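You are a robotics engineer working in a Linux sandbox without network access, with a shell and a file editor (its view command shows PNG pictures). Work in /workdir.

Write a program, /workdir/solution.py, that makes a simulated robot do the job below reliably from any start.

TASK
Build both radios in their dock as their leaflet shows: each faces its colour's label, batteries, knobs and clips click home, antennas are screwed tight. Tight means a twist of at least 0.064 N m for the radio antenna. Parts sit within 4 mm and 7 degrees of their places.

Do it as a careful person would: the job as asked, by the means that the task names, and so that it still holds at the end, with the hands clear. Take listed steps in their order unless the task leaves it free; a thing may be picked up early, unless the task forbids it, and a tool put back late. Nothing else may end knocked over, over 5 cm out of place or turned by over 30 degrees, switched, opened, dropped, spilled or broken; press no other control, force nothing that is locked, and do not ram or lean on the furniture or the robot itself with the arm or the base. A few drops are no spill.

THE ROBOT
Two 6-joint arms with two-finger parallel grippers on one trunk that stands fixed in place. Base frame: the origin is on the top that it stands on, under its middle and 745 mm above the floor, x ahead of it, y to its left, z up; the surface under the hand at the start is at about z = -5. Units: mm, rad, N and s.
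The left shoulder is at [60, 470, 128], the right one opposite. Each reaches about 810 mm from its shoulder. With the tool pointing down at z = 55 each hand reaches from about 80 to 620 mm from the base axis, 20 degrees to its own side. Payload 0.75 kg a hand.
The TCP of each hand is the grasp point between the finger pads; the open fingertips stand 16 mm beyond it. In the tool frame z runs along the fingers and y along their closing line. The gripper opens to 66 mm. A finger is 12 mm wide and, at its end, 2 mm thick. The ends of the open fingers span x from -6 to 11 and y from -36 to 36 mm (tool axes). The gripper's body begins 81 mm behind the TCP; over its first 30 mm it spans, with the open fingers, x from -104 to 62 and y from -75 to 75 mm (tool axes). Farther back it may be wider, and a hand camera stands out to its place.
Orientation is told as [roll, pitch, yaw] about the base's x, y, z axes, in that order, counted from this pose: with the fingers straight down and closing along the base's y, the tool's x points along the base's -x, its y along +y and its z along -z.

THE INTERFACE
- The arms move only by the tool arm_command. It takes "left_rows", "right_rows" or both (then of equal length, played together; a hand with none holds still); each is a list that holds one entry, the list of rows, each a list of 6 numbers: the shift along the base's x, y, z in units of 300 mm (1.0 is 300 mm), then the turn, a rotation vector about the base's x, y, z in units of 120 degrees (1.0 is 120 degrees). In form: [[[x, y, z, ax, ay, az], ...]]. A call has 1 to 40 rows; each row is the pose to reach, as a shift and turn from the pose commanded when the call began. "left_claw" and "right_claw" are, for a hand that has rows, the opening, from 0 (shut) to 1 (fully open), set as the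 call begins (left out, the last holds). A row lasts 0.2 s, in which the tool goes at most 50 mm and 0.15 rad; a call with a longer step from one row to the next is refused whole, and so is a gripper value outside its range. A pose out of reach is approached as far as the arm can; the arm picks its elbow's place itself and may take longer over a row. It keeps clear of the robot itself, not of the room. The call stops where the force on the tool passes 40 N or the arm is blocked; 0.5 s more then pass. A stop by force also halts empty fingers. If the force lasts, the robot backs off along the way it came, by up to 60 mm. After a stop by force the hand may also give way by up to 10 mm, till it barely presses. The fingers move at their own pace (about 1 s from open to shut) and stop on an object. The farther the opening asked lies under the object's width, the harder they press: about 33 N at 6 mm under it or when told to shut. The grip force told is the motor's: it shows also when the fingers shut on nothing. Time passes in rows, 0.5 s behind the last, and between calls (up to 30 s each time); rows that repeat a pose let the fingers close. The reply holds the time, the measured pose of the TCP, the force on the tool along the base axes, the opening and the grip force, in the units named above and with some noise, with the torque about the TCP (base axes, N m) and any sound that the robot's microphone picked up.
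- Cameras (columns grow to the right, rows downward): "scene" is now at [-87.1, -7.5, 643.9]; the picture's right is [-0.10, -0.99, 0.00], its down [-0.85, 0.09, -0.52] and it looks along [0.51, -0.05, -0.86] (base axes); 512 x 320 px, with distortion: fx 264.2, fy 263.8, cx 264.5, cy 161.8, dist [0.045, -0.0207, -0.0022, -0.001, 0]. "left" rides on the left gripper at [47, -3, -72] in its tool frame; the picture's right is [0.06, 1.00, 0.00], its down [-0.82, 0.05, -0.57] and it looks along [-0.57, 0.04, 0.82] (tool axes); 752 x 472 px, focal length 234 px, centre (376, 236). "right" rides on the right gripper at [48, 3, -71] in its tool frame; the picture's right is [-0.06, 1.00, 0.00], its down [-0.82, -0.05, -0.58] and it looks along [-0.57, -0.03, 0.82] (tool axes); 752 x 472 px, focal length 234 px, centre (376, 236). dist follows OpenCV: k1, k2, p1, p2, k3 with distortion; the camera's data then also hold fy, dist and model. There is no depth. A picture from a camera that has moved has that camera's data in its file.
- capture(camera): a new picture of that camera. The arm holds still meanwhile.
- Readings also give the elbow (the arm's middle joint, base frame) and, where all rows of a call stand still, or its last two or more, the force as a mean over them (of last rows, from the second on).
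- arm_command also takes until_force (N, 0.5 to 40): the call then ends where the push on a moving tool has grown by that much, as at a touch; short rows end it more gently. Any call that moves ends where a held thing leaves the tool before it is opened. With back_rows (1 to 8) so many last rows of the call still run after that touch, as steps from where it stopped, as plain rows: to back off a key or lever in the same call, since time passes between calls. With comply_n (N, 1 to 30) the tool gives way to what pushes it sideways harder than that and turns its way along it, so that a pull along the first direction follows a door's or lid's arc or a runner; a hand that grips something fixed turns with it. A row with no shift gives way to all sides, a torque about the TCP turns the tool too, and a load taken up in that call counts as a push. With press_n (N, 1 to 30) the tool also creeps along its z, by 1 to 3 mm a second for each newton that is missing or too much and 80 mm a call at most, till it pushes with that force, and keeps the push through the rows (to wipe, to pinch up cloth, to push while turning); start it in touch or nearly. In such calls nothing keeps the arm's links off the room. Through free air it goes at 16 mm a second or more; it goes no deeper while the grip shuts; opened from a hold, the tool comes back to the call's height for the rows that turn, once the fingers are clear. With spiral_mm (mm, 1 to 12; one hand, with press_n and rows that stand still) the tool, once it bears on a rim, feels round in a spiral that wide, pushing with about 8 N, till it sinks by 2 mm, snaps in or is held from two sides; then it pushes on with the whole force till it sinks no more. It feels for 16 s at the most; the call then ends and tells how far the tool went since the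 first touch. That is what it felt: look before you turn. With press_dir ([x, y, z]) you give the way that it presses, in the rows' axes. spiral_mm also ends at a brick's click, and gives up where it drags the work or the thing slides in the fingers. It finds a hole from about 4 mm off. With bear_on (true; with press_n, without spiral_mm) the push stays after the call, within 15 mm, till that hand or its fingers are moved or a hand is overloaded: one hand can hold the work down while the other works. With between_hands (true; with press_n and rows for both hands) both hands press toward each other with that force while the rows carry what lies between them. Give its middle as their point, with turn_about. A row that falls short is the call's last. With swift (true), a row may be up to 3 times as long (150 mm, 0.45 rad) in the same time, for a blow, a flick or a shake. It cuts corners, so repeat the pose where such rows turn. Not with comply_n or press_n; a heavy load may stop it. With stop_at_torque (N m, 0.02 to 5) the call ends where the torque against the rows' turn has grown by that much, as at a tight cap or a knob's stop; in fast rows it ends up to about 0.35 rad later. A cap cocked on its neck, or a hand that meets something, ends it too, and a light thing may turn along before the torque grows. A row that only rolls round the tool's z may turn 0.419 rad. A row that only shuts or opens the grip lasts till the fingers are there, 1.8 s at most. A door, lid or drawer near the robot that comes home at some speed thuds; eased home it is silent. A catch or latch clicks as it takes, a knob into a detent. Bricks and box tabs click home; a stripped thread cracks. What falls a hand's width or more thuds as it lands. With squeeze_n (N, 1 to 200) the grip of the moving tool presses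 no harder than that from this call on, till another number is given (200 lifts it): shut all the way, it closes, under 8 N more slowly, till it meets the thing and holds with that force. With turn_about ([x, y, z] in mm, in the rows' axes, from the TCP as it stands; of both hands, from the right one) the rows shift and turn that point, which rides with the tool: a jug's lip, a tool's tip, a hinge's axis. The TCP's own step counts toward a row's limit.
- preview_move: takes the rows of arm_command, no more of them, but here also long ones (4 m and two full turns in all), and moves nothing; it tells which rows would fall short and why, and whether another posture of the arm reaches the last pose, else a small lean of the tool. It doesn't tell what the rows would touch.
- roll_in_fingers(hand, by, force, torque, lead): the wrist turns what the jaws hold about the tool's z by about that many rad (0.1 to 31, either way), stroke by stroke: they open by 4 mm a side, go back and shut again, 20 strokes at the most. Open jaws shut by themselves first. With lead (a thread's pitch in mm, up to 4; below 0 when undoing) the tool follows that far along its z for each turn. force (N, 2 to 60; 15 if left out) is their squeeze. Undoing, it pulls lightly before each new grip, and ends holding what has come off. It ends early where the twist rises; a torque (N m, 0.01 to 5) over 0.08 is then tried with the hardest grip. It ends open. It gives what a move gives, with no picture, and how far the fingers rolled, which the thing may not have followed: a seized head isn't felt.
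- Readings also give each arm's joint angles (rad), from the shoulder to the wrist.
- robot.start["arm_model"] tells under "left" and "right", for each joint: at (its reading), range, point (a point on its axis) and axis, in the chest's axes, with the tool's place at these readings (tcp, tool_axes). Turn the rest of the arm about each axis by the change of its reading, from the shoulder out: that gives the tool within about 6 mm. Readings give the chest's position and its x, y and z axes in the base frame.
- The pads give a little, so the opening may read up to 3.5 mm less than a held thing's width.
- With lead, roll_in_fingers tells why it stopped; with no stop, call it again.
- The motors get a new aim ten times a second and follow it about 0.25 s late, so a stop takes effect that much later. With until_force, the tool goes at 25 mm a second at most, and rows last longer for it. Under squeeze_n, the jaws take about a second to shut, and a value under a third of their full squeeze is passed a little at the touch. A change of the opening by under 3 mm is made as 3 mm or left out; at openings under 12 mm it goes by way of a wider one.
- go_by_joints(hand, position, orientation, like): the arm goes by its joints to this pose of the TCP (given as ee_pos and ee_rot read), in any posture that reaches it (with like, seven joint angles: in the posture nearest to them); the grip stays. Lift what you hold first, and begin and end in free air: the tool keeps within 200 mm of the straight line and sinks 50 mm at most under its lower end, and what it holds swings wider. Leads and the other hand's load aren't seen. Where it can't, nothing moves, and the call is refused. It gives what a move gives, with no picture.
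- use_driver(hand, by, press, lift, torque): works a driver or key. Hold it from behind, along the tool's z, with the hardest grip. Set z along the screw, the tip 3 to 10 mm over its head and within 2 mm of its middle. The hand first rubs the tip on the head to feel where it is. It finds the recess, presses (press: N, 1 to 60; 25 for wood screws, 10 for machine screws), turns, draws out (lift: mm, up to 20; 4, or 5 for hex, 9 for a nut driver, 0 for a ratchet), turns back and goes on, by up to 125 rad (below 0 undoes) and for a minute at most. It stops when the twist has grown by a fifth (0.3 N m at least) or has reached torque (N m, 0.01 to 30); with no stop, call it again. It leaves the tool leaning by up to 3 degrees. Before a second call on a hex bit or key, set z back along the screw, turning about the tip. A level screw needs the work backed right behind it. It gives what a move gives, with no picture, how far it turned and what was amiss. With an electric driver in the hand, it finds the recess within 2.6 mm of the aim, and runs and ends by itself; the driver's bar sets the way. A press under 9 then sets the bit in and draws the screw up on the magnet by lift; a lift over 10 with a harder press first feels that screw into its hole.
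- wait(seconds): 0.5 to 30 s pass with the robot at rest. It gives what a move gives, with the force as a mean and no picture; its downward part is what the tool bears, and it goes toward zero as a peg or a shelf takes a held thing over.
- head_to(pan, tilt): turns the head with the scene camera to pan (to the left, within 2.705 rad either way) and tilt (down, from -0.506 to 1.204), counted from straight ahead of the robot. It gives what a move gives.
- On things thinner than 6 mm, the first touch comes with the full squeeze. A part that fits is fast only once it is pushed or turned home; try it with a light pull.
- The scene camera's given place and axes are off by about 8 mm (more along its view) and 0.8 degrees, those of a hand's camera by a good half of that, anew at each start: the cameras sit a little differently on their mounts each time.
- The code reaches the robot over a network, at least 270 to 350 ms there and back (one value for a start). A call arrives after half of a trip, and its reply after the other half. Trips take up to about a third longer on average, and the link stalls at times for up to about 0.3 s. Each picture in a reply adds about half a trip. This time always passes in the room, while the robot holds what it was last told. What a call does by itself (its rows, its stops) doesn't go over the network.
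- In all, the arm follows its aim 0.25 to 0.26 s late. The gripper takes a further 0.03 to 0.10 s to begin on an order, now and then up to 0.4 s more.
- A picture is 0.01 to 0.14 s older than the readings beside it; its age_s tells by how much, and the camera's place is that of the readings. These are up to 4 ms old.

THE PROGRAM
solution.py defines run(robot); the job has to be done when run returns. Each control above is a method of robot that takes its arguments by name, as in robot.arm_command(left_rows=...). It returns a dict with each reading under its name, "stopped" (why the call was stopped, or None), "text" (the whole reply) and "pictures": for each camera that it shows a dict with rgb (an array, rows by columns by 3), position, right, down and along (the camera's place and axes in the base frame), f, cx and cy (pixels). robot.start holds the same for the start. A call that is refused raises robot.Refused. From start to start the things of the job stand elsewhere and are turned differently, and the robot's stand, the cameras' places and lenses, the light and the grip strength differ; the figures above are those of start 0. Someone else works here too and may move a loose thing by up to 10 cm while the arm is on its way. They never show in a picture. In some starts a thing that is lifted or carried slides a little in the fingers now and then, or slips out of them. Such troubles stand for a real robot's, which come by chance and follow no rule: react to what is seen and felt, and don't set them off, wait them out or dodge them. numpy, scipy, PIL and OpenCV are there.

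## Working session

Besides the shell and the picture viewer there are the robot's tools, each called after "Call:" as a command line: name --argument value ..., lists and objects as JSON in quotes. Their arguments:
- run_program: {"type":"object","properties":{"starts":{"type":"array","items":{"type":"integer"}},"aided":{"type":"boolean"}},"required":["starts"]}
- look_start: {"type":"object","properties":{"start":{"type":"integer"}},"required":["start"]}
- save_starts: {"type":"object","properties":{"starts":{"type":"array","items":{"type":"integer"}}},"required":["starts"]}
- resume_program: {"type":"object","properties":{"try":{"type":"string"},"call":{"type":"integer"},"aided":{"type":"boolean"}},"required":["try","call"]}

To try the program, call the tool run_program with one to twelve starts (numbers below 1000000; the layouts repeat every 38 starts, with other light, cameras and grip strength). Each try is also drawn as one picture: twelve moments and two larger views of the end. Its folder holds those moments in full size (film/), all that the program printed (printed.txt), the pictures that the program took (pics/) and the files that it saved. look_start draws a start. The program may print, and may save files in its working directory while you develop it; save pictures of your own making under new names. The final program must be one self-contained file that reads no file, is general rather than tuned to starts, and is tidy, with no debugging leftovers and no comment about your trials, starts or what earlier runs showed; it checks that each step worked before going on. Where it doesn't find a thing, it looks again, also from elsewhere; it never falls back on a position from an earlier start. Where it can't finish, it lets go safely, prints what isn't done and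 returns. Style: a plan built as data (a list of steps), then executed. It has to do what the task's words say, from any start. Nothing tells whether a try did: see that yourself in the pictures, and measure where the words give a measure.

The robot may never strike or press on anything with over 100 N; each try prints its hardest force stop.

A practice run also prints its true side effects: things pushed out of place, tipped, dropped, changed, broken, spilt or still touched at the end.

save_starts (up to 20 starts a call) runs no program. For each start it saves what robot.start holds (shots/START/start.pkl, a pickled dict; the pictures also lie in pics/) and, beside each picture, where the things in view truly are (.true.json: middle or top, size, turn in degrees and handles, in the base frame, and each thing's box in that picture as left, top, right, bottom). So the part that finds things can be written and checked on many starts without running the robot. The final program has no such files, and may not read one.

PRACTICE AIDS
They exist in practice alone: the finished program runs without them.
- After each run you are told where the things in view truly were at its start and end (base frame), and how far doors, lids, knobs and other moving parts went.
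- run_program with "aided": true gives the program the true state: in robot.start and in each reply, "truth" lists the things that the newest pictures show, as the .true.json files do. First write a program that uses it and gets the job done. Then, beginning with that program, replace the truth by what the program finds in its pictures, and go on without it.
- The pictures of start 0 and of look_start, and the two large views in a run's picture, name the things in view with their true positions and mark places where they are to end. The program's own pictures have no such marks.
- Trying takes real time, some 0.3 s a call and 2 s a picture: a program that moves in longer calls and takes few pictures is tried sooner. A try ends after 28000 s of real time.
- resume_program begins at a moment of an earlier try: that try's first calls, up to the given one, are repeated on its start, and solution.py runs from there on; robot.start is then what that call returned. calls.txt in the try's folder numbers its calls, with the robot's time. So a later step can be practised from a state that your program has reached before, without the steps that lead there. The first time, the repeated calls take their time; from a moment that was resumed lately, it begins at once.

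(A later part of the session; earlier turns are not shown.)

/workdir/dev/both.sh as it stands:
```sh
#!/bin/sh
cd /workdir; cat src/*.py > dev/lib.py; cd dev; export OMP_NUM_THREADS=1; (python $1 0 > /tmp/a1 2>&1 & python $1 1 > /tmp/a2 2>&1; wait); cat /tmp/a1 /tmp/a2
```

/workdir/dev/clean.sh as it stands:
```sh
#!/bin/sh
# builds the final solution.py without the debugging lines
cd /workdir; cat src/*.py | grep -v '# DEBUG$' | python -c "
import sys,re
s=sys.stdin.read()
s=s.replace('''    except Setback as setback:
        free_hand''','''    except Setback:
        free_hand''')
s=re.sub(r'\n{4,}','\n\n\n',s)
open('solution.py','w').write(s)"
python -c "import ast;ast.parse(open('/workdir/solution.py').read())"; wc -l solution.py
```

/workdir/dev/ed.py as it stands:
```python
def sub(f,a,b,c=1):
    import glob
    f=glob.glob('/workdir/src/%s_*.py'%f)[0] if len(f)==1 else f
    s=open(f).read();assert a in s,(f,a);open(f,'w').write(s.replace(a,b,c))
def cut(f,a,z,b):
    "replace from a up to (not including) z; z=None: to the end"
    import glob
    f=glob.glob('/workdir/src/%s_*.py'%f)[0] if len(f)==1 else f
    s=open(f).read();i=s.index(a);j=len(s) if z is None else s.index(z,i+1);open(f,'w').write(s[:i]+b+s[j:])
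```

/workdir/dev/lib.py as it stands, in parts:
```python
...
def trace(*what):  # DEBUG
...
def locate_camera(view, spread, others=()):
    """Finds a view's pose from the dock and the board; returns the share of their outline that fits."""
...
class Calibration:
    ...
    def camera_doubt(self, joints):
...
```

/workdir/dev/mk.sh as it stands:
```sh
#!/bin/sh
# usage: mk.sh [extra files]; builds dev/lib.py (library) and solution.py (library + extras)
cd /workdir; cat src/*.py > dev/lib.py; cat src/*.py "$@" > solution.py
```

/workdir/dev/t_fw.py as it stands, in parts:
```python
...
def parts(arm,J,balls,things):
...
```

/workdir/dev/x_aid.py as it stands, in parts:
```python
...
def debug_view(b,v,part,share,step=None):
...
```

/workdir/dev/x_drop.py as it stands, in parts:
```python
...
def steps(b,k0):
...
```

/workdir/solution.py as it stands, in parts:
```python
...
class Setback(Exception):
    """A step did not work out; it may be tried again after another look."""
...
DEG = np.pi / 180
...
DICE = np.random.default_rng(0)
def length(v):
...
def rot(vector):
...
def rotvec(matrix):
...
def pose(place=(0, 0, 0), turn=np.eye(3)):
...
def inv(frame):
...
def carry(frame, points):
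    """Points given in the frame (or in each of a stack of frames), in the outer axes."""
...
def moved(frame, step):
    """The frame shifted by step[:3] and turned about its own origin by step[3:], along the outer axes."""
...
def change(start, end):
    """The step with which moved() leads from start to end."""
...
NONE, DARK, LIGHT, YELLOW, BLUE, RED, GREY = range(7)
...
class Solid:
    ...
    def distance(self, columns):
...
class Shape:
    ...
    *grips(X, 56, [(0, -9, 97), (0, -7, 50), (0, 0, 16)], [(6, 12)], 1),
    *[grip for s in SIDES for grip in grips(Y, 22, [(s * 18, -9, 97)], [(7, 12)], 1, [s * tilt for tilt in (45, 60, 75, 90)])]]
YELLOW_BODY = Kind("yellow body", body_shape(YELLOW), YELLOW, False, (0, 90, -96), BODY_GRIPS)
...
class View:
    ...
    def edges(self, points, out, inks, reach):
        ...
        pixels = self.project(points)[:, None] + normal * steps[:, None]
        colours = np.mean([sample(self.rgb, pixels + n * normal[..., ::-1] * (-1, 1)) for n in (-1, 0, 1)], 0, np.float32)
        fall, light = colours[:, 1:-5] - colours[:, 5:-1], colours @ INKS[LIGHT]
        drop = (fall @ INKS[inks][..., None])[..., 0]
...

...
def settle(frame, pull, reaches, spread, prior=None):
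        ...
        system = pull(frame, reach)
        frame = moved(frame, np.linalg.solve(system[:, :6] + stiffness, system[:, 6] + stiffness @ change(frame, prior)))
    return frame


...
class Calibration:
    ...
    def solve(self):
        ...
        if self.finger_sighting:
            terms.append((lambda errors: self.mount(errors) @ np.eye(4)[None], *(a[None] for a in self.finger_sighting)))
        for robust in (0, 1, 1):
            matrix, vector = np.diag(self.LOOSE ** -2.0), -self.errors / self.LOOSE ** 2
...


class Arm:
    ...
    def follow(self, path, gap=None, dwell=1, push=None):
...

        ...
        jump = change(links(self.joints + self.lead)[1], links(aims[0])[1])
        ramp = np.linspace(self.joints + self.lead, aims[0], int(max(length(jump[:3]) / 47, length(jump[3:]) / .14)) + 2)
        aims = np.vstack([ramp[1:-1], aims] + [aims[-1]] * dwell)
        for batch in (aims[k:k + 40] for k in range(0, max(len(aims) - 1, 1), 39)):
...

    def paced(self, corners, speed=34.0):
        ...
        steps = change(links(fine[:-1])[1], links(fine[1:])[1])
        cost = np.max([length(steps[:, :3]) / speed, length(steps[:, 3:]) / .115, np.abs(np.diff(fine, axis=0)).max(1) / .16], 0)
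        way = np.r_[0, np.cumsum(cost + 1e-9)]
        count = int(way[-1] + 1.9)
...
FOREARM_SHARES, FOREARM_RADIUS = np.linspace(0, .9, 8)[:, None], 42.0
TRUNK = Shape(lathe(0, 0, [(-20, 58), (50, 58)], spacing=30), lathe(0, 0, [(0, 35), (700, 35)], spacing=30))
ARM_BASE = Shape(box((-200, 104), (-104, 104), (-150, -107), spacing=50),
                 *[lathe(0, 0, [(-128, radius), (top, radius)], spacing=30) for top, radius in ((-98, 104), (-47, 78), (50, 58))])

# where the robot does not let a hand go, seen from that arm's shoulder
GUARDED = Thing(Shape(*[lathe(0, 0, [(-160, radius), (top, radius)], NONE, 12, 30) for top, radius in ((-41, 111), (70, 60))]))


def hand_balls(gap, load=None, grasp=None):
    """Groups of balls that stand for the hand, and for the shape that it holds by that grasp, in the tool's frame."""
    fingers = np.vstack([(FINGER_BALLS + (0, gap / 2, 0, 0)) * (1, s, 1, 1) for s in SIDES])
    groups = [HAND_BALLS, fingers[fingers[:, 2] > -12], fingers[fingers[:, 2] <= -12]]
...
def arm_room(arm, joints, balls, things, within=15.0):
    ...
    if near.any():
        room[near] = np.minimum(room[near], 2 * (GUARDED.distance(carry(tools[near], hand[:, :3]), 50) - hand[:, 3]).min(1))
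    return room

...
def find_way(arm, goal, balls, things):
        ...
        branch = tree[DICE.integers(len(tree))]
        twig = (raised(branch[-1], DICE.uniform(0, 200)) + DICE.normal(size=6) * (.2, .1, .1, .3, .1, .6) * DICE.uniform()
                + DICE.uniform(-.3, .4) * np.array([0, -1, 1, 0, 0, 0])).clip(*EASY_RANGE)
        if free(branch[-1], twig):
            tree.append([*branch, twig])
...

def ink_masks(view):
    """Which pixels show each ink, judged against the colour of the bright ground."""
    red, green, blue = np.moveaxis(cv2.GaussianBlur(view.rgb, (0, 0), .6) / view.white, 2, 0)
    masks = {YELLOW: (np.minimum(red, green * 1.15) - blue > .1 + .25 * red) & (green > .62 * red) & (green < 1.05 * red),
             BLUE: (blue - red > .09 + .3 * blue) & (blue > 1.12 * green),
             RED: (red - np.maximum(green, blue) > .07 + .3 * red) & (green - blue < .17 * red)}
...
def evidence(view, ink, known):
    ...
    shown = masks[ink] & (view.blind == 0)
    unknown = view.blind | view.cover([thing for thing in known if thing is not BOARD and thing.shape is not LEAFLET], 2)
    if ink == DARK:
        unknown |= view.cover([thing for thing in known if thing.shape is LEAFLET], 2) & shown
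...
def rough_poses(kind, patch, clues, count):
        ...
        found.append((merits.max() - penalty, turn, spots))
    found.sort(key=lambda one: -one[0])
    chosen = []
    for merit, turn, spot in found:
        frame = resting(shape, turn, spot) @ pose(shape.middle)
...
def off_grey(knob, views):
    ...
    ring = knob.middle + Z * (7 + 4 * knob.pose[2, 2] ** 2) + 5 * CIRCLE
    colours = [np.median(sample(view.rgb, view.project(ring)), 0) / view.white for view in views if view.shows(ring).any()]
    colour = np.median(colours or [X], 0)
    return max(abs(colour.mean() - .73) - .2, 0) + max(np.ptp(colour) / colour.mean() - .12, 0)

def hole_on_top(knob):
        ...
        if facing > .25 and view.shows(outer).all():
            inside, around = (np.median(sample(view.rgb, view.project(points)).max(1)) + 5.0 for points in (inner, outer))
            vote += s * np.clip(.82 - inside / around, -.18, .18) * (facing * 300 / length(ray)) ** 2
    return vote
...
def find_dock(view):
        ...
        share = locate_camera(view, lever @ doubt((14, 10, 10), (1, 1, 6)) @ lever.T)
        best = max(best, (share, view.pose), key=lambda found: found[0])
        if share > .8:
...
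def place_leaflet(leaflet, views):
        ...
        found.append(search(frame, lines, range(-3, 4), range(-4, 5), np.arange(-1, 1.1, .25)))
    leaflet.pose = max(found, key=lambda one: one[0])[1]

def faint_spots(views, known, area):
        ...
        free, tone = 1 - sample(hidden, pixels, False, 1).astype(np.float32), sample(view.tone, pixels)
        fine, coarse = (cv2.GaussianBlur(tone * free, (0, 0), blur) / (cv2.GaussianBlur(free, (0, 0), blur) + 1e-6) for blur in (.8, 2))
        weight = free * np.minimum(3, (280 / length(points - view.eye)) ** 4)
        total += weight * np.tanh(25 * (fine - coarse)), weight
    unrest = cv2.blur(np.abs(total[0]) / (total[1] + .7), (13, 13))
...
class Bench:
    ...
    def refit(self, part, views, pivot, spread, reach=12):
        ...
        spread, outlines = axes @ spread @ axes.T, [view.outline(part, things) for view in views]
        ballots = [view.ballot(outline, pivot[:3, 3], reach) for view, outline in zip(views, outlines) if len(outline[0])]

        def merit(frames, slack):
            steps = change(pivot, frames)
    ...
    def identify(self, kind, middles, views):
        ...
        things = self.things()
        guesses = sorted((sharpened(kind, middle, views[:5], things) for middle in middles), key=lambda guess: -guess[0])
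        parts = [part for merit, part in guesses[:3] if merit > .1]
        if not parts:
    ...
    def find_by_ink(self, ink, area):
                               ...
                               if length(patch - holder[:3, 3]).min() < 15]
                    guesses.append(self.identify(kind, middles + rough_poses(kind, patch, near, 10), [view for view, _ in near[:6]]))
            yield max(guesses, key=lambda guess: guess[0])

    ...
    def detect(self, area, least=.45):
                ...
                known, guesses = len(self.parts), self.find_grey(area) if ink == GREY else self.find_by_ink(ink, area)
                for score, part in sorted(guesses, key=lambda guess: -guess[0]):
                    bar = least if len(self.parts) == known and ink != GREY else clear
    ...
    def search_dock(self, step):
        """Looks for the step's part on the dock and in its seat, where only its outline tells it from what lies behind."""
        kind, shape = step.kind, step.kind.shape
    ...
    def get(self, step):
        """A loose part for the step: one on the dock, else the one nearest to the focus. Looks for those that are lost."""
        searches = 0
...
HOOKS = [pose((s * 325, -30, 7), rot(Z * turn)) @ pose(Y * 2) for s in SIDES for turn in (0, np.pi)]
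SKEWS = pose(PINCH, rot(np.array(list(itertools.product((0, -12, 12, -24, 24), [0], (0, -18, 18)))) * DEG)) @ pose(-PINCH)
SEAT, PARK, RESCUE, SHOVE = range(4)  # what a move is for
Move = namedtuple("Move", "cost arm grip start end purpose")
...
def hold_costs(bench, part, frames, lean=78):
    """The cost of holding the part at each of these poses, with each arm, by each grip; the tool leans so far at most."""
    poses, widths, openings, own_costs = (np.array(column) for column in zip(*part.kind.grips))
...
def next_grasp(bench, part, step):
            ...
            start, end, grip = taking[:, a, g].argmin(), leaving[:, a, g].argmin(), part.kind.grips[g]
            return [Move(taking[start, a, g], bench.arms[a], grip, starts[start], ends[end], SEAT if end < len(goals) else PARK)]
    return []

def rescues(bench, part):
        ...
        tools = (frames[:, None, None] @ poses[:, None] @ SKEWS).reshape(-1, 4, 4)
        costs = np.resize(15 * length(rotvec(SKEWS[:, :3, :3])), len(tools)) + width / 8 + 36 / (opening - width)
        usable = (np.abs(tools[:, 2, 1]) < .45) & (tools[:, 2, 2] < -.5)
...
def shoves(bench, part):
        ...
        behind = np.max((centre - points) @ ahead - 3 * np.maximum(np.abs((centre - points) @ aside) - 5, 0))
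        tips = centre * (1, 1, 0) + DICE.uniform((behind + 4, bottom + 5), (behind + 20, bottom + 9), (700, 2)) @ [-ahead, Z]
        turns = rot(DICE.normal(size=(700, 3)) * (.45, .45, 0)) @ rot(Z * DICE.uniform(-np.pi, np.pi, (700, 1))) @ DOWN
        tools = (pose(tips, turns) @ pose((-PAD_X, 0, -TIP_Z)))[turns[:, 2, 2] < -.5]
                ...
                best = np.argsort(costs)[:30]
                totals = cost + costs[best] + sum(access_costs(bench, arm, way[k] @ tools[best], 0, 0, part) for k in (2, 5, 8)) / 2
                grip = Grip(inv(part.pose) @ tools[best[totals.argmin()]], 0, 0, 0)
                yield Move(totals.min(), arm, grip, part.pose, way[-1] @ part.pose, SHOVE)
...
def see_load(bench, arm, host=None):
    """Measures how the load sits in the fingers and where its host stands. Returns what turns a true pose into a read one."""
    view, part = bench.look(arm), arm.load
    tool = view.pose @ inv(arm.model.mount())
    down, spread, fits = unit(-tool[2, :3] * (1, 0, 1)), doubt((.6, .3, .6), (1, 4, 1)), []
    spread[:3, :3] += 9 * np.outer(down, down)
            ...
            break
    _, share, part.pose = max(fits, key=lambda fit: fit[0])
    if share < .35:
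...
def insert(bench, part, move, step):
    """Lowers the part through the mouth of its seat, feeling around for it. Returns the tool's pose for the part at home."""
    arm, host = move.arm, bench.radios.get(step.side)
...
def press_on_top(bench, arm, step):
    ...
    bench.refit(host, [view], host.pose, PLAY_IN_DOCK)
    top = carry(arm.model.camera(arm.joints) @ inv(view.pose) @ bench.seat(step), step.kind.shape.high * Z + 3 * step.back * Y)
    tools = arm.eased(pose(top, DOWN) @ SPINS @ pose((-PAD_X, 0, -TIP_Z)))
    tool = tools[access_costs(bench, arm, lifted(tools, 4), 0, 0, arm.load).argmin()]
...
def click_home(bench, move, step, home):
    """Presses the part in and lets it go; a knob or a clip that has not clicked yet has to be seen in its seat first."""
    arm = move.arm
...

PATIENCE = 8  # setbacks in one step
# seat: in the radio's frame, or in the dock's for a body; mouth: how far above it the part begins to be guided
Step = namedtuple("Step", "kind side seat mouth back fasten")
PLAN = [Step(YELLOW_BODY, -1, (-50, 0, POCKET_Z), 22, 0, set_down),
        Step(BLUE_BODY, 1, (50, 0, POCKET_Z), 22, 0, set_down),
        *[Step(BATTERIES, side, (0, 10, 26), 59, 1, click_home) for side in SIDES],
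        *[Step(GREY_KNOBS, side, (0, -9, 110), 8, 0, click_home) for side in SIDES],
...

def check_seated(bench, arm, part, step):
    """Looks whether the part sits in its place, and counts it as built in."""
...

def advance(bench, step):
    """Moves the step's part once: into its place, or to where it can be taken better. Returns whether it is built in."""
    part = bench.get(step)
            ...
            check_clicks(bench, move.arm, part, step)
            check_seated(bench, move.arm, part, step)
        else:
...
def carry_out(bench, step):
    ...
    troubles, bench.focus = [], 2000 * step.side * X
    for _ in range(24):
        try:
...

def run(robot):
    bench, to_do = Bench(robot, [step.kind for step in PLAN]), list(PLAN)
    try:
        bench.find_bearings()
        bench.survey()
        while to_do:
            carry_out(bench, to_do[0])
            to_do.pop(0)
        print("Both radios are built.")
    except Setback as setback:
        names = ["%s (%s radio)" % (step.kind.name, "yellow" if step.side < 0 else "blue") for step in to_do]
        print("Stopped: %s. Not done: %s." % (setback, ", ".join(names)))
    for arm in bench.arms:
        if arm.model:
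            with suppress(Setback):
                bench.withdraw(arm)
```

```bash
cd /workdir && cp -r src /tmp/src_before_tidy && cat > /tmp/e.py <<'E'
import sys;sys.path.insert(0,'dev')
from ed import *
sub('b','''    *[grip for s in SIDES for grip in grips(Y, 22, [(s * 18, -9, 97)], [(7, 12)], 1, [s * tilt for tilt in (45, 60, 75, 90)])]]''',
'''    *grips(Y, 22, [(-18, -9, 97)], [(7, 12)], 1, (-45, -60, -75, -90)),
    *grips(Y, 22, [(18, -9, 97)], [(7, 12)], 1, (45, 60, 75, 90))]''')
sub('c','''        colours = np.mean([sample(self.rgb, pixels + n * normal[..., ::-1] * (-1, 1)) for n in (-1, 0, 1)], 0, np.float32)
''','''        along = normal[..., ::-1] * (-1, 1)
        colours = np.mean([sample(self.rgb, pixels + n * along) for n in (-1, 0, 1)], 0, np.float32)
''')
sub('c','''        frame = moved(frame, np.linalg.solve(system[:, :6] + stiffness, system[:, 6] + stiffness @ change(frame, prior)))
''','''        step = np.linalg.solve(system[:, :6] + stiffness, system[:, 6] + stiffness @ change(frame, prior))
        frame = moved(frame, step)
''')
sub('d','''            terms.append((lambda errors: self.mount(errors) @ np.eye(4)[None], *(a[None] for a in self.finger_sighting)))
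''','''            mount, system = self.finger_sighting
            terms.append((lambda errors: self.mount(errors) @ np.eye(4)[None], mount[None], system[None]))
''')
sub('d','''        ramp = np.linspace(self.joints + self.lead, aims[0], int(max(length(jump[:3]) / 47, length(jump[3:]) / .14)) + 2)
''','''        extra_rows = int(max(length(jump[:3]) / 47, length(jump[3:]) / .14))
        ramp = np.linspace(self.joints + self.lead, aims[0], extra_rows + 2)
''')
sub('d','''        cost = np.max([length(steps[:, :3]) / speed, length(steps[:, 3:]) / .115, np.abs(np.diff(fine, axis=0)).max(1) / .16], 0)
''','''        joint_steps = np.abs(np.diff(fine, axis=0)).max(1)
        cost = np.max([length(steps[:, :3]) / speed, length(steps[:, 3:]) / .115, joint_steps / .16], 0)
''')
cut('e','TRUNK = Shape(','def hand_balls','''TRUNK = Shape(lathe(0, 0, [(-20, 58), (50, 58)], spacing=30), lathe(0, 0, [(0, 35), (700, 35)], spacing=30))
ARM_BASE = Shape(box((-200, 104), (-104, 104), (-150, -107), spacing=50),
                 *[lathe(0, 0, [(-128, radius), (top, radius)], spacing=30)
                   for top, radius in ((-98, 104), (-47, 78), (50, 58))])

# where the robot does not let a hand go, seen from that arm's shoulder
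GUARDED = Thing(Shape(*[lathe(0, 0, [(-160, radius), (top, radius)], NONE, 12, 30)
                        for top, radius in ((-41, 111), (70, 60))]))


''')
sub('e','''        room[near] = np.minimum(room[near], 2 * (GUARDED.distance(carry(tools[near], hand[:, :3]), 50) - hand[:, 3]).min(1))
''','''        from_guard = GUARDED.distance(carry(tools[near], hand[:, :3]), 50) - hand[:, 3]
        room[near] = np.minimum(room[near], 2 * from_guard.min(1))
''')
sub('e','''        twig = (raised(branch[-1], DICE.uniform(0, 200)) + DICE.normal(size=6) * (.2, .1, .1, .3, .1, .6) * DICE.uniform()
''','''        twig = (raised(branch[-1], DICE.uniform(0, 200))
                + DICE.normal(size=6) * (.2, .1, .1, .3, .1, .6) * DICE.uniform()
''')
sub('f','''    masks = {YELLOW: (np.minimum(red, green * 1.15) - blue > .1 + .25 * red) & (green > .62 * red) & (green < 1.05 * red),
''','''    yellowish = (green > .62 * red) & (green < 1.05 * red)
    masks = {YELLOW: yellowish & (np.minimum(red, green * 1.15) - blue > .1 + .25 * red),
''')
sub('f','''    unknown = view.blind | view.cover([thing for thing in known if thing is not BOARD and thing.shape is not LEAFLET], 2)
''','''    unknown = view.blind | view.cover([thing for thing in known if thing.shape not in (BOARD.shape, LEAFLET)], 2)
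''')
sub('f','''    colours = [np.median(sample(view.rgb, view.project(ring)), 0) / view.white for view in views if view.shows(ring).any()]
''','''    colours = [np.median(sample(view.rgb, view.project(ring)), 0) / view.white
               for view in views if view.shows(ring).any()]
''')
sub('f','''            inside, around = (np.median(sample(view.rgb, view.project(points)).max(1)) + 5.0 for points in (inner, outer))
            vote += s * np.clip(.82 - inside / around, -.18, .18)''','''            core, rim = (np.median(sample(view.rgb, view.project(points)).max(1)) + 5.0 for points in (inner, outer))
            vote += s * np.clip(.82 - core / rim, -.18, .18)''')
sub('f','''        fine, coarse = (cv2.GaussianBlur(tone * free, (0, 0), blur) / (cv2.GaussianBlur(free, (0, 0), blur) + 1e-6) for blur in (.8, 2))
''','''        fine, coarse = (cv2.GaussianBlur(tone * free, (0, 0), blur) / (cv2.GaussianBlur(free, (0, 0), blur) + 1e-6)
                        for blur in (.8, 2))
''')
sub('g','''        ballots = [view.ballot(outline, pivot[:3, 3], reach) for view, outline in zip(views, outlines) if len(outline[0])]
''','''        ballots = [view.ballot(outline, pivot[:3, 3], reach)
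                   for view, outline in zip(views, outlines) if len(outline[0])]
''')
sub('g','''        guesses = sorted((sharpened(kind, middle, views[:5], things) for middle in middles), key=lambda guess: -guess[0])
''','''        guesses = best_first(sharpened(kind, middle, views[:5], things) for middle in middles)
''')
sub('g','''sorted(guesses, key=lambda guess: -guess[0]):''','''best_first(guesses):''')
sub('g','''yield max(guesses, key=lambda guess: guess[0])''','''yield best_first(guesses)[0]''')
sub('f','''    found.sort(key=lambda one: -one[0])
    chosen = []
''','''    found, chosen = best_first(found), []
''')
sub('f','''max(best, (share, view.pose), key=lambda found: found[0])''','''best_first([best, (share, view.pose)])[0]''')
sub('f','''    leaflet.pose = max(found, key=lambda one: one[0])[1]''','''    _, leaflet.pose = best_first(found)[0]''')
sub('i','''max(fits, key=lambda fit: fit[0])''','''best_first(fits)[0]''')
sub('f','''def ink_masks(view):''','''def best_first(guesses):
    """Sorts guesses, each of which begins with its score."""
    return sorted(guesses, key=lambda guess: -guess[0])


def ink_masks(view):''')
sub('g','''                    guesses.append(self.identify(kind, middles + rough_poses(kind, patch, near, 10), [view for view, _ in near[:6]]))
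''','''                    middles += rough_poses(kind, patch, near, 10)
                    guesses.append(self.identify(kind, middles, [view for view, _ in near[:6]]))
''')
sub('g','''"""Looks for the step's part on the dock and in its seat, where only its outline tells it from what lies behind."""''','''"""Looks for the step's part on the dock and in its seat, where it shows only by its outline."""''')
sub('g','''"""A loose part for the step: one on the dock, else the one nearest to the focus. Looks for those that are lost."""''','''"""A loose part for the step: one on the dock, else the nearest to the focus. Looks for lost ones."""''')
sub('h','''SKEWS = pose(PINCH, rot(np.array(list(itertools.product((0, -12, 12, -24, 24), [0], (0, -18, 18)))) * DEG)) @ pose(-PINCH)
''','''SKEW_ANGLES = np.array([(x, 0, z) for x in (0, -12, 12, -24, 24) for z in (0, -18, 18)]) * DEG
SKEWS = pose(PINCH, rot(SKEW_ANGLES)) @ pose(-PINCH)
''')
sub('h','length(rotvec(SKEWS[:, :3, :3]))','length(SKEW_ANGLES)')
sub('h','''"""The cost of holding the part at each of these poses, with each arm, by each grip; the tool leans so far at most."""''','''"""The cost of holding the part at each pose, with each arm, by each grip; the tool leans so far at most."""''')
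sub('h','''            return [Move(taking[start, a, g], bench.arms[a], grip, starts[start], ends[end], SEAT if end < len(goals) else PARK)]
''','''            purpose = SEAT if end < len(goals) else PARK
            return [Move(taking[start, a, g], bench.arms[a], grip, starts[start], ends[end], purpose)]
''')
sub('h','''        tips = centre * (1, 1, 0) + DICE.uniform((behind + 4, bottom + 5), (behind + 20, bottom + 9), (700, 2)) @ [-ahead, Z]
''','''        tips = centre * (1, 1, 0) + ((behind, bottom) + DICE.uniform((4, 5), (20, 9), (700, 2))) @ [-ahead, Z]
''')
sub('h','''                totals = cost + costs[best] + sum(access_costs(bench, arm, way[k] @ tools[best], 0, 0, part) for k in (2, 5, 8)) / 2
''','''                pushing = sum(access_costs(bench, arm, way[k] @ tools[best], 0, 0, part) for k in (2, 5, 8))
                totals = cost + costs[best] + pushing / 2
''')
sub('i','''"""Measures how the load sits in the fingers and where its host stands. Returns what turns a true pose into a read one."""''','''"""Measures how the load sits in the fingers and where its host stands.

    Returns the frame that turns a true pose of the tool into the pose that its readings then give.
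    """''')
sub('i','''"""Lowers the part through the mouth of its seat, feeling around for it. Returns the tool's pose for the part at home."""''','''"""Lowers the part into its seat, feeling around for the mouth. Returns the tool's pose for the part at home."""''')
sub('i','''    top = carry(arm.model.camera(arm.joints) @ inv(view.pose) @ bench.seat(step), step.kind.shape.high * Z + 3 * step.back * Y)
''','''    seat = arm.model.camera(arm.joints) @ inv(view.pose) @ bench.seat(step)
    top = carry(seat, step.kind.shape.high * Z + 3 * step.back * Y)
''')
sub('i','''"""Presses the part in and lets it go; a knob or a clip that has not clicked yet has to be seen in its seat first."""''','''"""Presses the part in and lets it go; a knob or clip that has not clicked has to be seen in its seat first."""''')
sub('j','''"""Moves the step's part once: into its place, or to where it can be taken better. Returns whether it is built in."""''','''"""Moves the step's part once: into its seat, or to where it is easier to take. Returns whether it is built in."""''')
cut('j','def check_seated(','def advance(','''def sits_in_dock(bench, arm, radio, side):
    """Looks whether a radio sits in the pocket on that side."""
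    view = bench.look(arm)
    share = bench.refit(radio, [view], radio.pose, PLAY_IN_DOCK)
    debug_view(bench, view, radio, share)  # DEBUG
    off = change(pose(POCKETS[side]), radio.pose)
    return share > .5 and length(off[:3]) < 4 and length(off[3:]) < 6 * DEG


def build_in(bench, arm, part, step):
    """Counts the part as built in; a body has to be seen in its pocket first."""
    part.pose, radio = bench.seat(step), bench.radios.get(step.side)
    if radio:
        radio.shape = radio.shape.joined(part.shape, step.seat)
        bench.parts.remove(part)
        radio.doubtful = not sits_in_dock(bench, arm, radio, step.side)
        radio.doubtful and trace("  RADIO DOUBTFUL")  # DEBUG
    elif sits_in_dock(bench, arm, part, step.side):
        bench.radios[step.side] = part
    else:
        raise Setback("the %s does not sit in the dock" % part.kind.name)
    bench.needed.remove(step.kind)


''')
sub('j','check_seated(bench, move.arm','build_in(bench, move.arm')
sub('j','''PLAN = [Step(YELLOW_BODY, -1, (-50, 0, POCKET_Z), 22, 0, set_down),
        Step(BLUE_BODY, 1, (50, 0, POCKET_Z), 22, 0, set_down),
''','''PLAN = [Step(YELLOW_BODY, -1, POCKETS[-1], 22, 0, set_down),
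        Step(BLUE_BODY, 1, POCKETS[1], 22, 0, set_down),
''')
sub('j','''PATIENCE = 8  # setbacks in one step
# seat: in the radio's frame, or in the dock's for a body; mouth: how far above it the part begins to be guided
''','''PATIENCE, MOST_MOVES = 10, 28  # setbacks and moves in one step
COLOURS = {-1: "yellow", 1: "blue"}
POCKETS = {side: (50 * side, 0, POCKET_Z) for side in SIDES}

# seat: the part's place in its radio, or a body's in the dock; mouth: how far above it the part begins to be guided;
# back: how far toward the radio's back it is held on the way in
''')
sub('j','for _ in range(24):','for _ in range(MOST_MOVES):')
cut('j','def run(robot):',None,'''def run(robot):
    bench, to_do = Bench(robot, [step.kind for step in PLAN]), list(PLAN)
    try:
        bench.find_bearings()
        bench.survey()
        while to_do:
            carry_out(bench, to_do[0])
            to_do.pop(0)
        print("Both radios are built.")
    except Setback as setback:
        names = ["%s (%s radio)" % (step.kind.name, COLOURS[step.side]) for step in to_do]
        print("Stopped: %s. Not done: %s." % (setback, ", ".join(names)))
    for side, radio in bench.radios.items():
        if radio.doubtful:
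            print("The %s radio was not clearly seen to sit in the dock." % COLOURS[side])
    for arm in bench.arms:
        if arm.model:
            with suppress(Setback):
                bench.withdraw(arm)
''')
E
python /tmp/e.py && sh dev/clean.sh && awk 'length>120{print FNR": "$0}' solution.py; cat > /tmp/un.py <<'E'
import ast,collections,builtins
t=ast.parse(open('/workdir/solution.py').read())
use=collections.Counter([n.id for n in ast.walk(t) if isinstance(n,ast.Name) and isinstance(n.ctx,ast.Load)]+[n.attr for n in ast.walk(t) if isinstance(n,ast.Attribute) and isinstance(n.ctx,ast.Load)])
defs=[n.name for n in ast.walk(t) if isinstance(n,(ast.FunctionDef,ast.ClassDef))]+[n.id for n in ast.walk(t) if isinstance(n,ast.Name) and isinstance(n.ctx,ast.Store)]+[n.attr for n in ast.walk(t) if isinstance(n,ast.Attribute) and isinstance(n.ctx,ast.Store)]+[a.asname or a.name for n in ast.walk(t) if isinstance(n,(ast.Import,ast.ImportFrom)) for a in n.names]
print('unused',{d for d in defs if not use[d]})
args={a.arg for n in ast.walk(t) if isinstance(n,ast.arguments) for a in n.args+[x for x in(n.vararg,n.kwarg) if x]}|{n.name for n in ast.walk(t) if isinstance(n,ast.ExceptHandler)}
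print('undefined',{n.id for n in ast.walk(t) if isinstance(n,ast.Name) and isinstance(n.ctx,ast.Load)}-set(defs)-args-set(dir(builtins)))
for f in ast.walk(t):
    if isinstance(f,ast.FunctionDef):
        L={n.id for n in ast.walk(f) if isinstance(n,ast.Name) and isinstance(n.ctx,ast.Load)}
        S={n.id for n in ast.walk(f) if isinstance(n,ast.Name) and isinstance(n.ctx,ast.Store)}|{a.arg for a in f.args.args}
        if S-L-{'_','self'}:print(f.name,S-L-{'_','self'})
E
python /tmp/un.py; grep -n "view.arm\|\.joints = self, \|view.share\|view.joints" src/*.py dev/x_aid.py
```

```text
2046 solution.py
unused {'_'}
undefined set()
set_down {'bench'}
screw_tight {'home'}
src/d_arm.py:236:        view.arm, view.joints = self, self.joints
src/g_bench.py:121:        view.share = locate_camera(view, arm.model.camera_doubt(arm.joints), self.parts)
src/g_bench.py:122:        if view.share > .5:
```

```bash
cd /workdir && cat > /tmp/e.py <<'E'
import sys;sys.path.insert(0,'dev')
from ed import *
sub('d','view.arm, view.joints = self, self.joints\n','view.arm, view.joints = self, self.joints  # DEBUG\n')
sub('g','''        view.share = locate_camera(view, arm.model.camera_doubt(arm.joints), self.parts)
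        if view.share > .5:
''','''        if locate_camera(view, arm.model.camera_doubt(arm.joints), self.parts) > .5:
''')
E
python /tmp/e.py; grep -n "\.share\b" dev/x_aid.py; sh dev/mk.sh dev/x_aid.py dev/x1.py; python -c "import solution"; S="10 11" ALL=1 sh dev/both.sh t_way.py; cp /tmp/un.py dev/
```

```text
10 ye:L1 bl:L5 ba:L3L2 ba:R4R4R1 gr:L6L1 gr:R5R5R1 re:L2 re:R4R6R2 cl:L4L5 cl:R5R3R5 an:L1 an:R1L2 54s
11 ye:L1 bl:R1 ba:L4R4L2 ba:R5R4R2 gr:L5L5L1 gr:R5R5R1 re:L2 re:R2 cl:L3L5 cl:R4R3R5 an:L1 an:R1 26s
```

Call:
run_program --starts '[48,49,50,52,53,54,55,56]' --aided true

```text
start 48: the program ran to its end; ended at 5369 s after 1669 calls; force stops 0; side effects: none; picture: runs/039_start48/film.png
truly, at the start (base frame, mm): yellow radio body middle [245.0, 347.0, 62.0], turned -168.0 degrees; blue radio body middle [442.0, 55.0, 62.0], turned 27.0 degrees; battery pack middle [451.0, 237.0, 11.0], turned -86.0 degrees; grey channel knob middle [300.0, 426.0, 10.0], turned -147.0 degrees; red volume knob middle [323.0, 269.0, 12.0], turned 108.0 degrees; belt clip middle [235.0, 282.0, 7.0], turned 9.0 degrees; radio antenna middle [405.0, 385.0, 46.0], turned -93.0 degrees; battery pack middle [294.0, -313.0, 11.0], turned 155.0 degrees; grey channel knob middle [294.0, -105.0, 10.0], turned 155.0 degrees; red volume knob middle [341.0, -354.0, 0.0], turned 176.0 degrees; belt clip middle [205.0, -314.0, 1.0], turned -21.0 degrees; radio antenna middle [366.0, -303.0, 46.0], turned -93.0 degrees; radio leaflet middle [583.0, -240.0, 126.0], turned -89.0 degrees; sauce pump leaflet middle [642.0, 252.0, 126.0], turned -93.0 degrees; twin radio dock middle [316.0, 45.0, 24.0], turned -93.0 degrees; white parts board middle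 [326.0, 44.0, 29.0], turned -93.0 degrees
truly, at the end (base frame, mm): yellow radio body middle [318.0, 96.0, 82.0], turned -93.0 degrees; blue radio body middle [313.0, -6.0, 82.0], turned -93.0 degrees; battery pack middle [328.0, 96.0, 89.0], turned -93.0 degrees; grey channel knob middle [309.0, 96.0, 144.0], turned -55.0 degrees; red volume knob middle [324.0, 269.0, 12.0], turned 108.0 degrees; belt clip middle [235.0, 282.0, 7.0], turned 9.0 degrees; radio antenna middle [405.0, 386.0, 46.0], turned -93.0 degrees; battery pack middle [323.0, -6.0, 88.0], turned -94.0 degrees; grey channel knob middle [258.0, -65.0, 10.0], turned 131.0 degrees; red volume knob middle [341.0, -354.0, 0.0], turned 176.0 degrees; belt clip middle [205.0, -314.0, 1.0], turned -21.0 degrees; radio antenna middle [366.0, -303.0, 46.0], turned -93.0 degrees; radio leaflet middle [583.0, -240.0, 126.0], turned -89.0 degrees
FAILED 5 no grey knob was found

start 49: the program ran to its end; ended at 1297 s after 602 calls; force stops 0; side effects: none; picture: runs/039_start49/film.png
truly, at the start (base frame, mm): yellow radio body middle [376.0, 114.0, 66.0], turned -153.0 degrees; blue radio body middle [254.0, -285.0, 66.0], turned -1.0 degrees; battery pack middle [447.0, 248.0, 15.0], turned -177.0 degrees; grey channel knob middle [353.0, 262.0, 14.0], turned -153.0 degrees; red volume knob middle [219.0, 162.0, 16.0], turned -74.0 degrees; belt clip middle [329.0, 197.0, 11.0], turned -92.0 degrees; radio antenna middle [395.0, 314.0, 50.0], turned -92.0 degrees; battery pack middle [333.0, -297.0, 15.0], turned 164.0 degrees; grey channel knob middle [236.0, -345.0, 14.0], turned 21.0 degrees; red volume knob middle [213.0, -5.0, 16.0], turned -114.0 degrees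; belt clip middle [428.0, -118.0, 5.0], turned 88.0 degrees; radio antenna middle [375.0, -375.0, 50.0], turned -92.0 degrees; twin radio dock middle [315.0, -28.0, 28.0], turned -92.0 degrees; white parts board middle [325.0, -29.0, 33.0], turned -92.0 degrees; sauce pump leaflet middle [635.0, 188.0, 130.0], turned -92.0 degrees
truly, at the end (base frame, mm): yellow radio body middle [316.0, 22.0, 86.0], turned -94.0 degrees; blue radio body middle [312.0, -79.0, 86.0], turned -92.0 degrees; battery pack middle [326.0, 21.0, 92.0], turned -94.0 degrees; grey channel knob middle [307.0, 21.0, 149.0], turned 174.0 degrees; red volume knob middle [306.0, 3.0, 146.0], turned 134.0 degrees; belt clip middle [329.0, 21.0, 111.0], turned -93.0 degrees; radio antenna middle [308.0, 41.0, 180.0], turned -63.0 degrees; battery pack middle [323.0, -79.0, 92.0], turned -92.0 degrees; grey channel knob middle [303.0, -80.0, 149.0], turned 80.0 degrees; red volume knob middle [303.0, -98.0, 146.0], turned -68.0 degrees; belt clip middle [326.0, -79.0, 111.0], turned -93.0 degrees; radio antenna middle [304.0, -60.0, 180.0], turned 104.0 degrees; radio leaflet middle [605.0, -326.0, 130.0], turned -89.0 degrees

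start 50: the program ran to its end; ended at 1729 s after 743 calls; force stops 0; side effects: none; picture: runs/039_start50/film.png
truly, at the start (base frame, mm): yellow radio body middle [288.0, 179.0, 63.0], turned 95.0 degrees; blue radio body middle [506.0, -74.0, 14.0], turned 127.0 degrees; battery pack middle [431.0, 116.0, 12.0], turned 69.0 degrees; grey channel knob middle [212.0, -153.0, 12.0], turned -61.0 degrees; red volume knob middle [231.0, 54.0, 13.0], turned 3.0 degrees; belt clip middle [417.0, 8.0, 8.0], turned 158.0 degrees; radio antenna middle [421.0, 294.0, 47.0], turned -96.0 degrees; battery pack middle [256.0, -290.0, 12.0], turned -20.0 degrees; grey channel knob middle [285.0, -329.0, 12.0], turned -9.0 degrees; red volume knob middle [232.0, -47.0, 13.0], turned 179.0 degrees; belt clip middle [328.0, -239.0, 8.0], turned -60.0 degrees; radio antenna middle [350.0, -393.0, 47.0], turned -96.0 degrees; twin radio dock middle [316.0, -42.0, 25.0], turned -96.0 degrees; white parts board middle [326.0, -43.0, 30.0], turned -96.0 degrees; sauce pump leaflet middle [661.0, 157.0, 127.0], turned -94.0 degrees; radio leaflet middle [584.0, -326.0, 127.0], turned -95.0 degrees
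truly, at the end (base frame, mm): yellow radio body middle [321.0, 8.0, 83.0], turned -97.0 degrees; blue radio body middle [310.0, -92.0, 83.0], turned -96.0 degrees; battery pack middle [331.0, 7.0, 89.0], turned -97.0 degrees; grey channel knob middle [312.0, 8.0, 146.0], turned -144.0 degrees; red volume knob middle [309.0, -10.0, 143.0], turned 116.0 degrees; belt clip middle [334.0, 6.0, 108.0], turned -97.0 degrees; radio antenna middle [314.0, 28.0, 177.0], turned 52.0 degrees; battery pack middle [320.0, -93.0, 89.0], turned -96.0 degrees; grey channel knob middle [301.0, -92.0, 146.0], turned -37.0 degrees; red volume knob middle [299.0, -111.0, 143.0], turned -131.0 degrees; belt clip middle [323.0, -94.0, 108.0], turned -96.0 degrees; radio antenna middle [303.0, -72.0, 177.0], turned -19.0 degrees; radio leaflet middle [586.0, -327.0, 127.0], turned -95.0 degrees

start 52: the program ran to its end; ended at 1488 s after 663 calls; force stops 0; side effects: none; picture: runs/039_start52/film.png
truly, at the start (base frame, mm): yellow radio body middle [239.0, 471.0, 19.0], turned -163.0 degrees; blue radio body middle [91.0, -333.0, 27.0], turned -66.0 degrees; battery pack middle [185.0, 266.0, 16.0], turned -42.0 degrees; grey channel knob middle [194.0, 148.0, 16.0], turned -178.0 degrees; red volume knob middle [314.0, 170.0, 17.0], turned 127.0 degrees; belt clip middle [332.0, 310.0, 12.0], turned 129.0 degrees; radio antenna middle [377.0, 362.0, 51.0], turned -94.0 degrees; battery pack middle [179.0, -246.0, 17.0], turned -105.0 degrees; grey channel knob middle [164.0, 32.0, 10.0], turned 136.0 degrees; red volume knob middle [376.0, -41.0, 17.0], turned 110.0 degrees; belt clip middle [375.0, 10.0, 12.0], turned 24.0 degrees; radio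 antenna middle [332.0, -326.0, 51.0], turned -94.0 degrees; radio leaflet middle [564.0, -278.0, 131.0], turned -88.0 degrees; sauce pump leaflet middle [612.0, 227.0, 131.0], turned -94.0 degrees
truly, at the end (base frame, mm): yellow radio body middle [287.0, 72.0, 88.0], turned -96.0 degrees; blue radio body middle [280.0, -28.0, 88.0], turned -94.0 degrees; battery pack middle [297.0, 71.0, 94.0], turned -96.0 degrees; grey channel knob middle [278.0, 72.0, 150.0], turned 109.0 degrees; red volume knob middle [276.0, 54.0, 147.0], turned -25.0 degrees; belt clip middle [300.0, 71.0, 112.0], turned -96.0 degrees; radio antenna middle [280.0, 92.0, 181.0], turned -22.0 degrees; battery pack middle [290.0, -29.0, 94.0], turned -94.0 degrees; grey channel knob middle [271.0, -29.0, 150.0], turned 101.0 degrees; red volume knob middle [269.0, -47.0, 147.0], turned 87.0 degrees; belt clip middle [293.0, -29.0, 112.0], turned -94.0 degrees; radio antenna middle [272.0, -9.0, 181.0], turned -101.0 degrees; radio leaflet middle [564.0, -278.0, 131.0], turned -88.0 degrees

start 53: the program ran to its end; ended at 1626 s after 716 calls; force stops 0; side effects: none; picture: runs/039_start53/film.png
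truly, at the start (base frame, mm): yellow radio body middle [63.0, 181.0, 18.0], turned -30.0 degrees; blue radio body middle [529.0, -308.0, 39.0], turned 103.0 degrees; battery pack middle [369.0, 120.0, 16.0], turned 97.0 degrees; grey channel knob middle [112.0, 172.0, 6.0], turned -174.0 degrees; red volume knob middle [306.0, 214.0, 17.0], turned 14.0 degrees; belt clip middle [363.0, 162.0, 6.0], turned 98.0 degrees; radio antenna middle [277.0, 346.0, 51.0], turned -78.0 degrees; battery pack middle [160.0, -28.0, 14.0], turned 92.0 degrees; grey channel knob middle [200.0, -130.0, 16.0], turned -128.0 degrees; red volume knob middle [381.0, 82.0, 17.0], turned -122.0 degrees; belt clip middle [403.0, -141.0, 12.0], turned -126.0 degrees; radio antenna middle [418.0, -330.0, 51.0], turned -78.0 degrees; sauce pump leaflet middle [540.0, 278.0, 131.0], turned -78.0 degrees; radio leaflet middle [647.0, -242.0, 131.0], turned -76.0 degrees
truly, at the end (base frame, mm): yellow radio body middle [269.0, 43.0, 87.0], turned -80.0 degrees; blue radio body middle [289.0, -55.0, 87.0], turned -80.0 degrees; battery pack middle [278.0, 44.0, 93.0], turned -80.0 degrees; grey channel knob middle [260.0, 40.0, 150.0], turned 23.0 degrees; red volume knob middle [263.0, 22.0, 147.0], turned -103.0 degrees; belt clip middle [282.0, 45.0, 112.0], turned -80.0 degrees; radio antenna middle [256.0, 60.0, 181.0], turned 98.0 degrees; battery pack middle [300.0, -54.0, 94.0], turned -82.0 degrees; grey channel knob middle [280.0, -58.0, 150.0], turned -133.0 degrees; red volume knob middle [284.0, -76.0, 147.0], turned 113.0 degrees; belt clip middle [302.0, -53.0, 112.0], turned -80.0 degrees; radio antenna middle [277.0, -38.0, 181.0], turned -138.0 degrees; sauce pump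 leaflet middle [540.0, 278.0, 131.0], turned -78.0 degrees

start 54: the program ran to its end; ended at 1304 s after 575 calls; force stops 0; side effects: none; picture: runs/039_start54/film.png
truly, at the start (base frame, mm): yellow radio body middle [402.0, 100.0, 69.0], turned -80.0 degrees; blue radio body middle [166.0, 74.0, 69.0], turned -158.0 degrees; battery pack middle [354.0, 74.0, 18.0], turned 4.0 degrees; grey channel knob middle [272.0, 233.0, 17.0], turned -122.0 degrees; red volume knob middle [209.0, 235.0, 18.0], turned -80.0 degrees; belt clip middle [351.0, 317.0, 13.0], turned 10.0 degrees; radio antenna middle [317.0, 379.0, 52.0], turned -86.0 degrees; battery pack middle [388.0, -86.0, 18.0], turned 50.0 degrees; grey channel knob middle [205.0, -179.0, 17.0], turned -119.0 degrees; red volume knob middle [249.0, -291.0, 18.0], turned 28.0 degrees; belt clip middle [257.0, -344.0, 7.0], turned -10.0 degrees; radio antenna middle [370.0, -309.0, 52.0], turned -86.0 degrees; twin radio dock middle [274.0, 30.0, 31.0], turned -86.0 degrees; white parts board middle [284.0, 31.0, 36.0], turned -86.0 degrees; radio leaflet middle [568.0, -194.0, 132.0], turned -88.0 degrees; sauce pump leaflet middle [569.0, 279.0, 132.0], turned -86.0 degrees
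truly, at the end (base frame, mm): yellow radio body middle [269.0, 80.0, 89.0], turned -86.0 degrees; blue radio body middle [277.0, -21.0, 89.0], turned -85.0 degrees; battery pack middle [279.0, 81.0, 95.0], turned -85.0 degrees; grey channel knob middle [260.0, 78.0, 151.0], turned 67.0 degrees; red volume knob middle [262.0, 60.0, 148.0], turned -123.0 degrees; belt clip middle [282.0, 81.0, 113.0], turned -85.0 degrees; radio antenna middle [259.0, 98.0, 182.0], turned -115.0 degrees; battery pack middle [287.0, -20.0, 95.0], turned -85.0 degrees; grey channel knob middle [268.0, -22.0, 151.0], turned 141.0 degrees; red volume knob middle [269.0, -41.0, 148.0], turned -17.0 degrees; belt clip middle [290.0, -20.0, 113.0], turned -86.0 degrees; radio antenna middle [266.0, -2.0, 182.0], turned 126.0 degrees; sauce pump leaflet middle [569.0, 279.0, 132.0], turned -86.0 degrees

start 55: the program ran to its end; ended at 1334 s after 592 calls; force stops 0; side effects: none; picture: runs/039_start55/film.png
truly, at the start (base frame, mm): yellow radio body middle [347.0, -61.0, 62.0], turned -51.0 degrees; blue radio body middle [0.0, -98.0, 10.0], turned 92.0 degrees; battery pack middle [331.0, 238.0, 11.0], turned 89.0 degrees; grey channel knob middle [260.0, 159.0, 11.0], turned -160.0 degrees; red volume knob middle [143.0, 191.0, 12.0], turned -141.0 degrees; belt clip middle [120.0, 61.0, 3.0], turned 162.0 degrees; radio antenna middle [314.0, 358.0, 46.0], turned -91.0 degrees; battery pack middle [159.0, -330.0, 11.0], turned 169.0 degrees; grey channel knob middle [342.0, -137.0, 11.0], turned -81.0 degrees; red volume knob middle [140.0, -207.0, 12.0], turned 6.0 degrees; belt clip middle [251.0, -261.0, 16.0], turned -115.0 degrees; radio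 antenna middle [298.0, -332.0, 46.0], turned -91.0 degrees; twin radio dock middle [236.0, 15.0, 24.0], turned -91.0 degrees; white parts board middle [246.0, 15.0, 29.0], turned -91.0 degrees; radio leaflet middle [512.0, -306.0, 126.0], turned -96.0 degrees; sauce pump leaflet middle [555.0, 232.0, 126.0], turned -91.0 degrees
truly, at the end (base frame, mm): yellow radio body middle [237.0, 65.0, 82.0], turned -93.0 degrees; blue radio body middle [234.0, -36.0, 82.0], turned -91.0 degrees; battery pack middle [248.0, 64.0, 88.0], turned -93.0 degrees; grey channel knob middle [228.0, 65.0, 145.0], turned 14.0 degrees; red volume knob middle [227.0, 46.0, 142.0], turned 66.0 degrees; belt clip middle [250.0, 64.0, 107.0], turned -93.0 degrees; radio antenna middle [229.0, 85.0, 176.0], turned -96.0 degrees; battery pack middle [245.0, -36.0, 88.0], turned -91.0 degrees; grey channel knob middle [225.0, -37.0, 145.0], turned 25.0 degrees; red volume knob middle [224.0, -55.0, 142.0], turned 169.0 degrees; belt clip middle [247.0, -36.0, 107.0], turned -92.0 degrees; radio antenna middle [225.0, -17.0, 176.0], turned -46.0 degrees; radio leaflet middle [512.0, -306.0, 126.0], turned -96.0 degrees; sauce pump leaflet middle [555.0, 232.0, 126.0], turned -91.0 degrees

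start 56: the program ran to its end; ended at 2130 s after 905 calls; force stops 0; side effects: none; picture: runs/039_start56/film.png
truly, at the start (base frame, mm): yellow radio body middle [320.0, 133.0, 62.0], turned 103.0 degrees; blue radio body middle [365.0, -367.0, 62.0], turned 15.0 degrees; battery pack middle [192.0, 333.0, 11.0], turned -52.0 degrees; grey channel knob middle [260.0, 251.0, 14.0], turned -32.0 degrees; red volume knob middle [96.0, 346.0, 0.0], turned -172.0 degrees; belt clip middle [120.0, 196.0, 6.0], turned 76.0 degrees; radio antenna middle [241.0, 320.0, 45.0], turned -76.0 degrees; battery pack middle [420.0, -108.0, 9.0], turned 118.0 degrees; grey channel knob middle [235.0, -302.0, 10.0], turned -41.0 degrees; red volume knob middle [359.0, -21.0, 11.0], turned 154.0 degrees; belt clip middle [449.0, -160.0, 6.0], turned -71.0 degrees; radio antenna middle [413.0, -348.0, 45.0], turned -76.0 degrees; twin radio dock middle [259.0, -32.0, 24.0], turned -76.0 degrees; white parts board middle [269.0, -29.0, 29.0], turned -76.0 degrees; sauce pump leaflet middle [507.0, 265.0, 125.0], turned -76.0 degrees; radio leaflet middle [610.0, -162.0, 125.0], turned -75.0 degrees
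truly, at the end (base frame, mm): yellow radio body middle [247.0, 16.0, 82.0], turned -78.0 degrees; blue radio body middle [271.0, -80.0, 82.0], turned -78.0 degrees; battery pack middle [257.0, 19.0, 88.0], turned -78.0 degrees; grey channel knob middle [238.0, 14.0, 144.0], turned -80.0 degrees; red volume knob middle [242.0, -4.0, 141.0], turned 19.0 degrees; belt clip middle [259.0, 19.0, 106.0], turned -78.0 degrees; radio antenna middle [234.0, 33.0, 175.0], turned -31.0 degrees; battery pack middle [281.0, -78.0, 88.0], turned -78.0 degrees; grey channel knob middle [263.0, -83.0, 144.0], turned -92.0 degrees; red volume knob middle [267.0, -101.0, 141.0], turned 90.0 degrees; belt clip middle [284.0, -77.0, 106.0], turned -78.0 degrees; radio antenna middle [259.0, -64.0, 175.0], turned 160.0 degrees; sauce pump leaflet middle [507.0, 265.0, 125.0], turned -76.0 degrees
```

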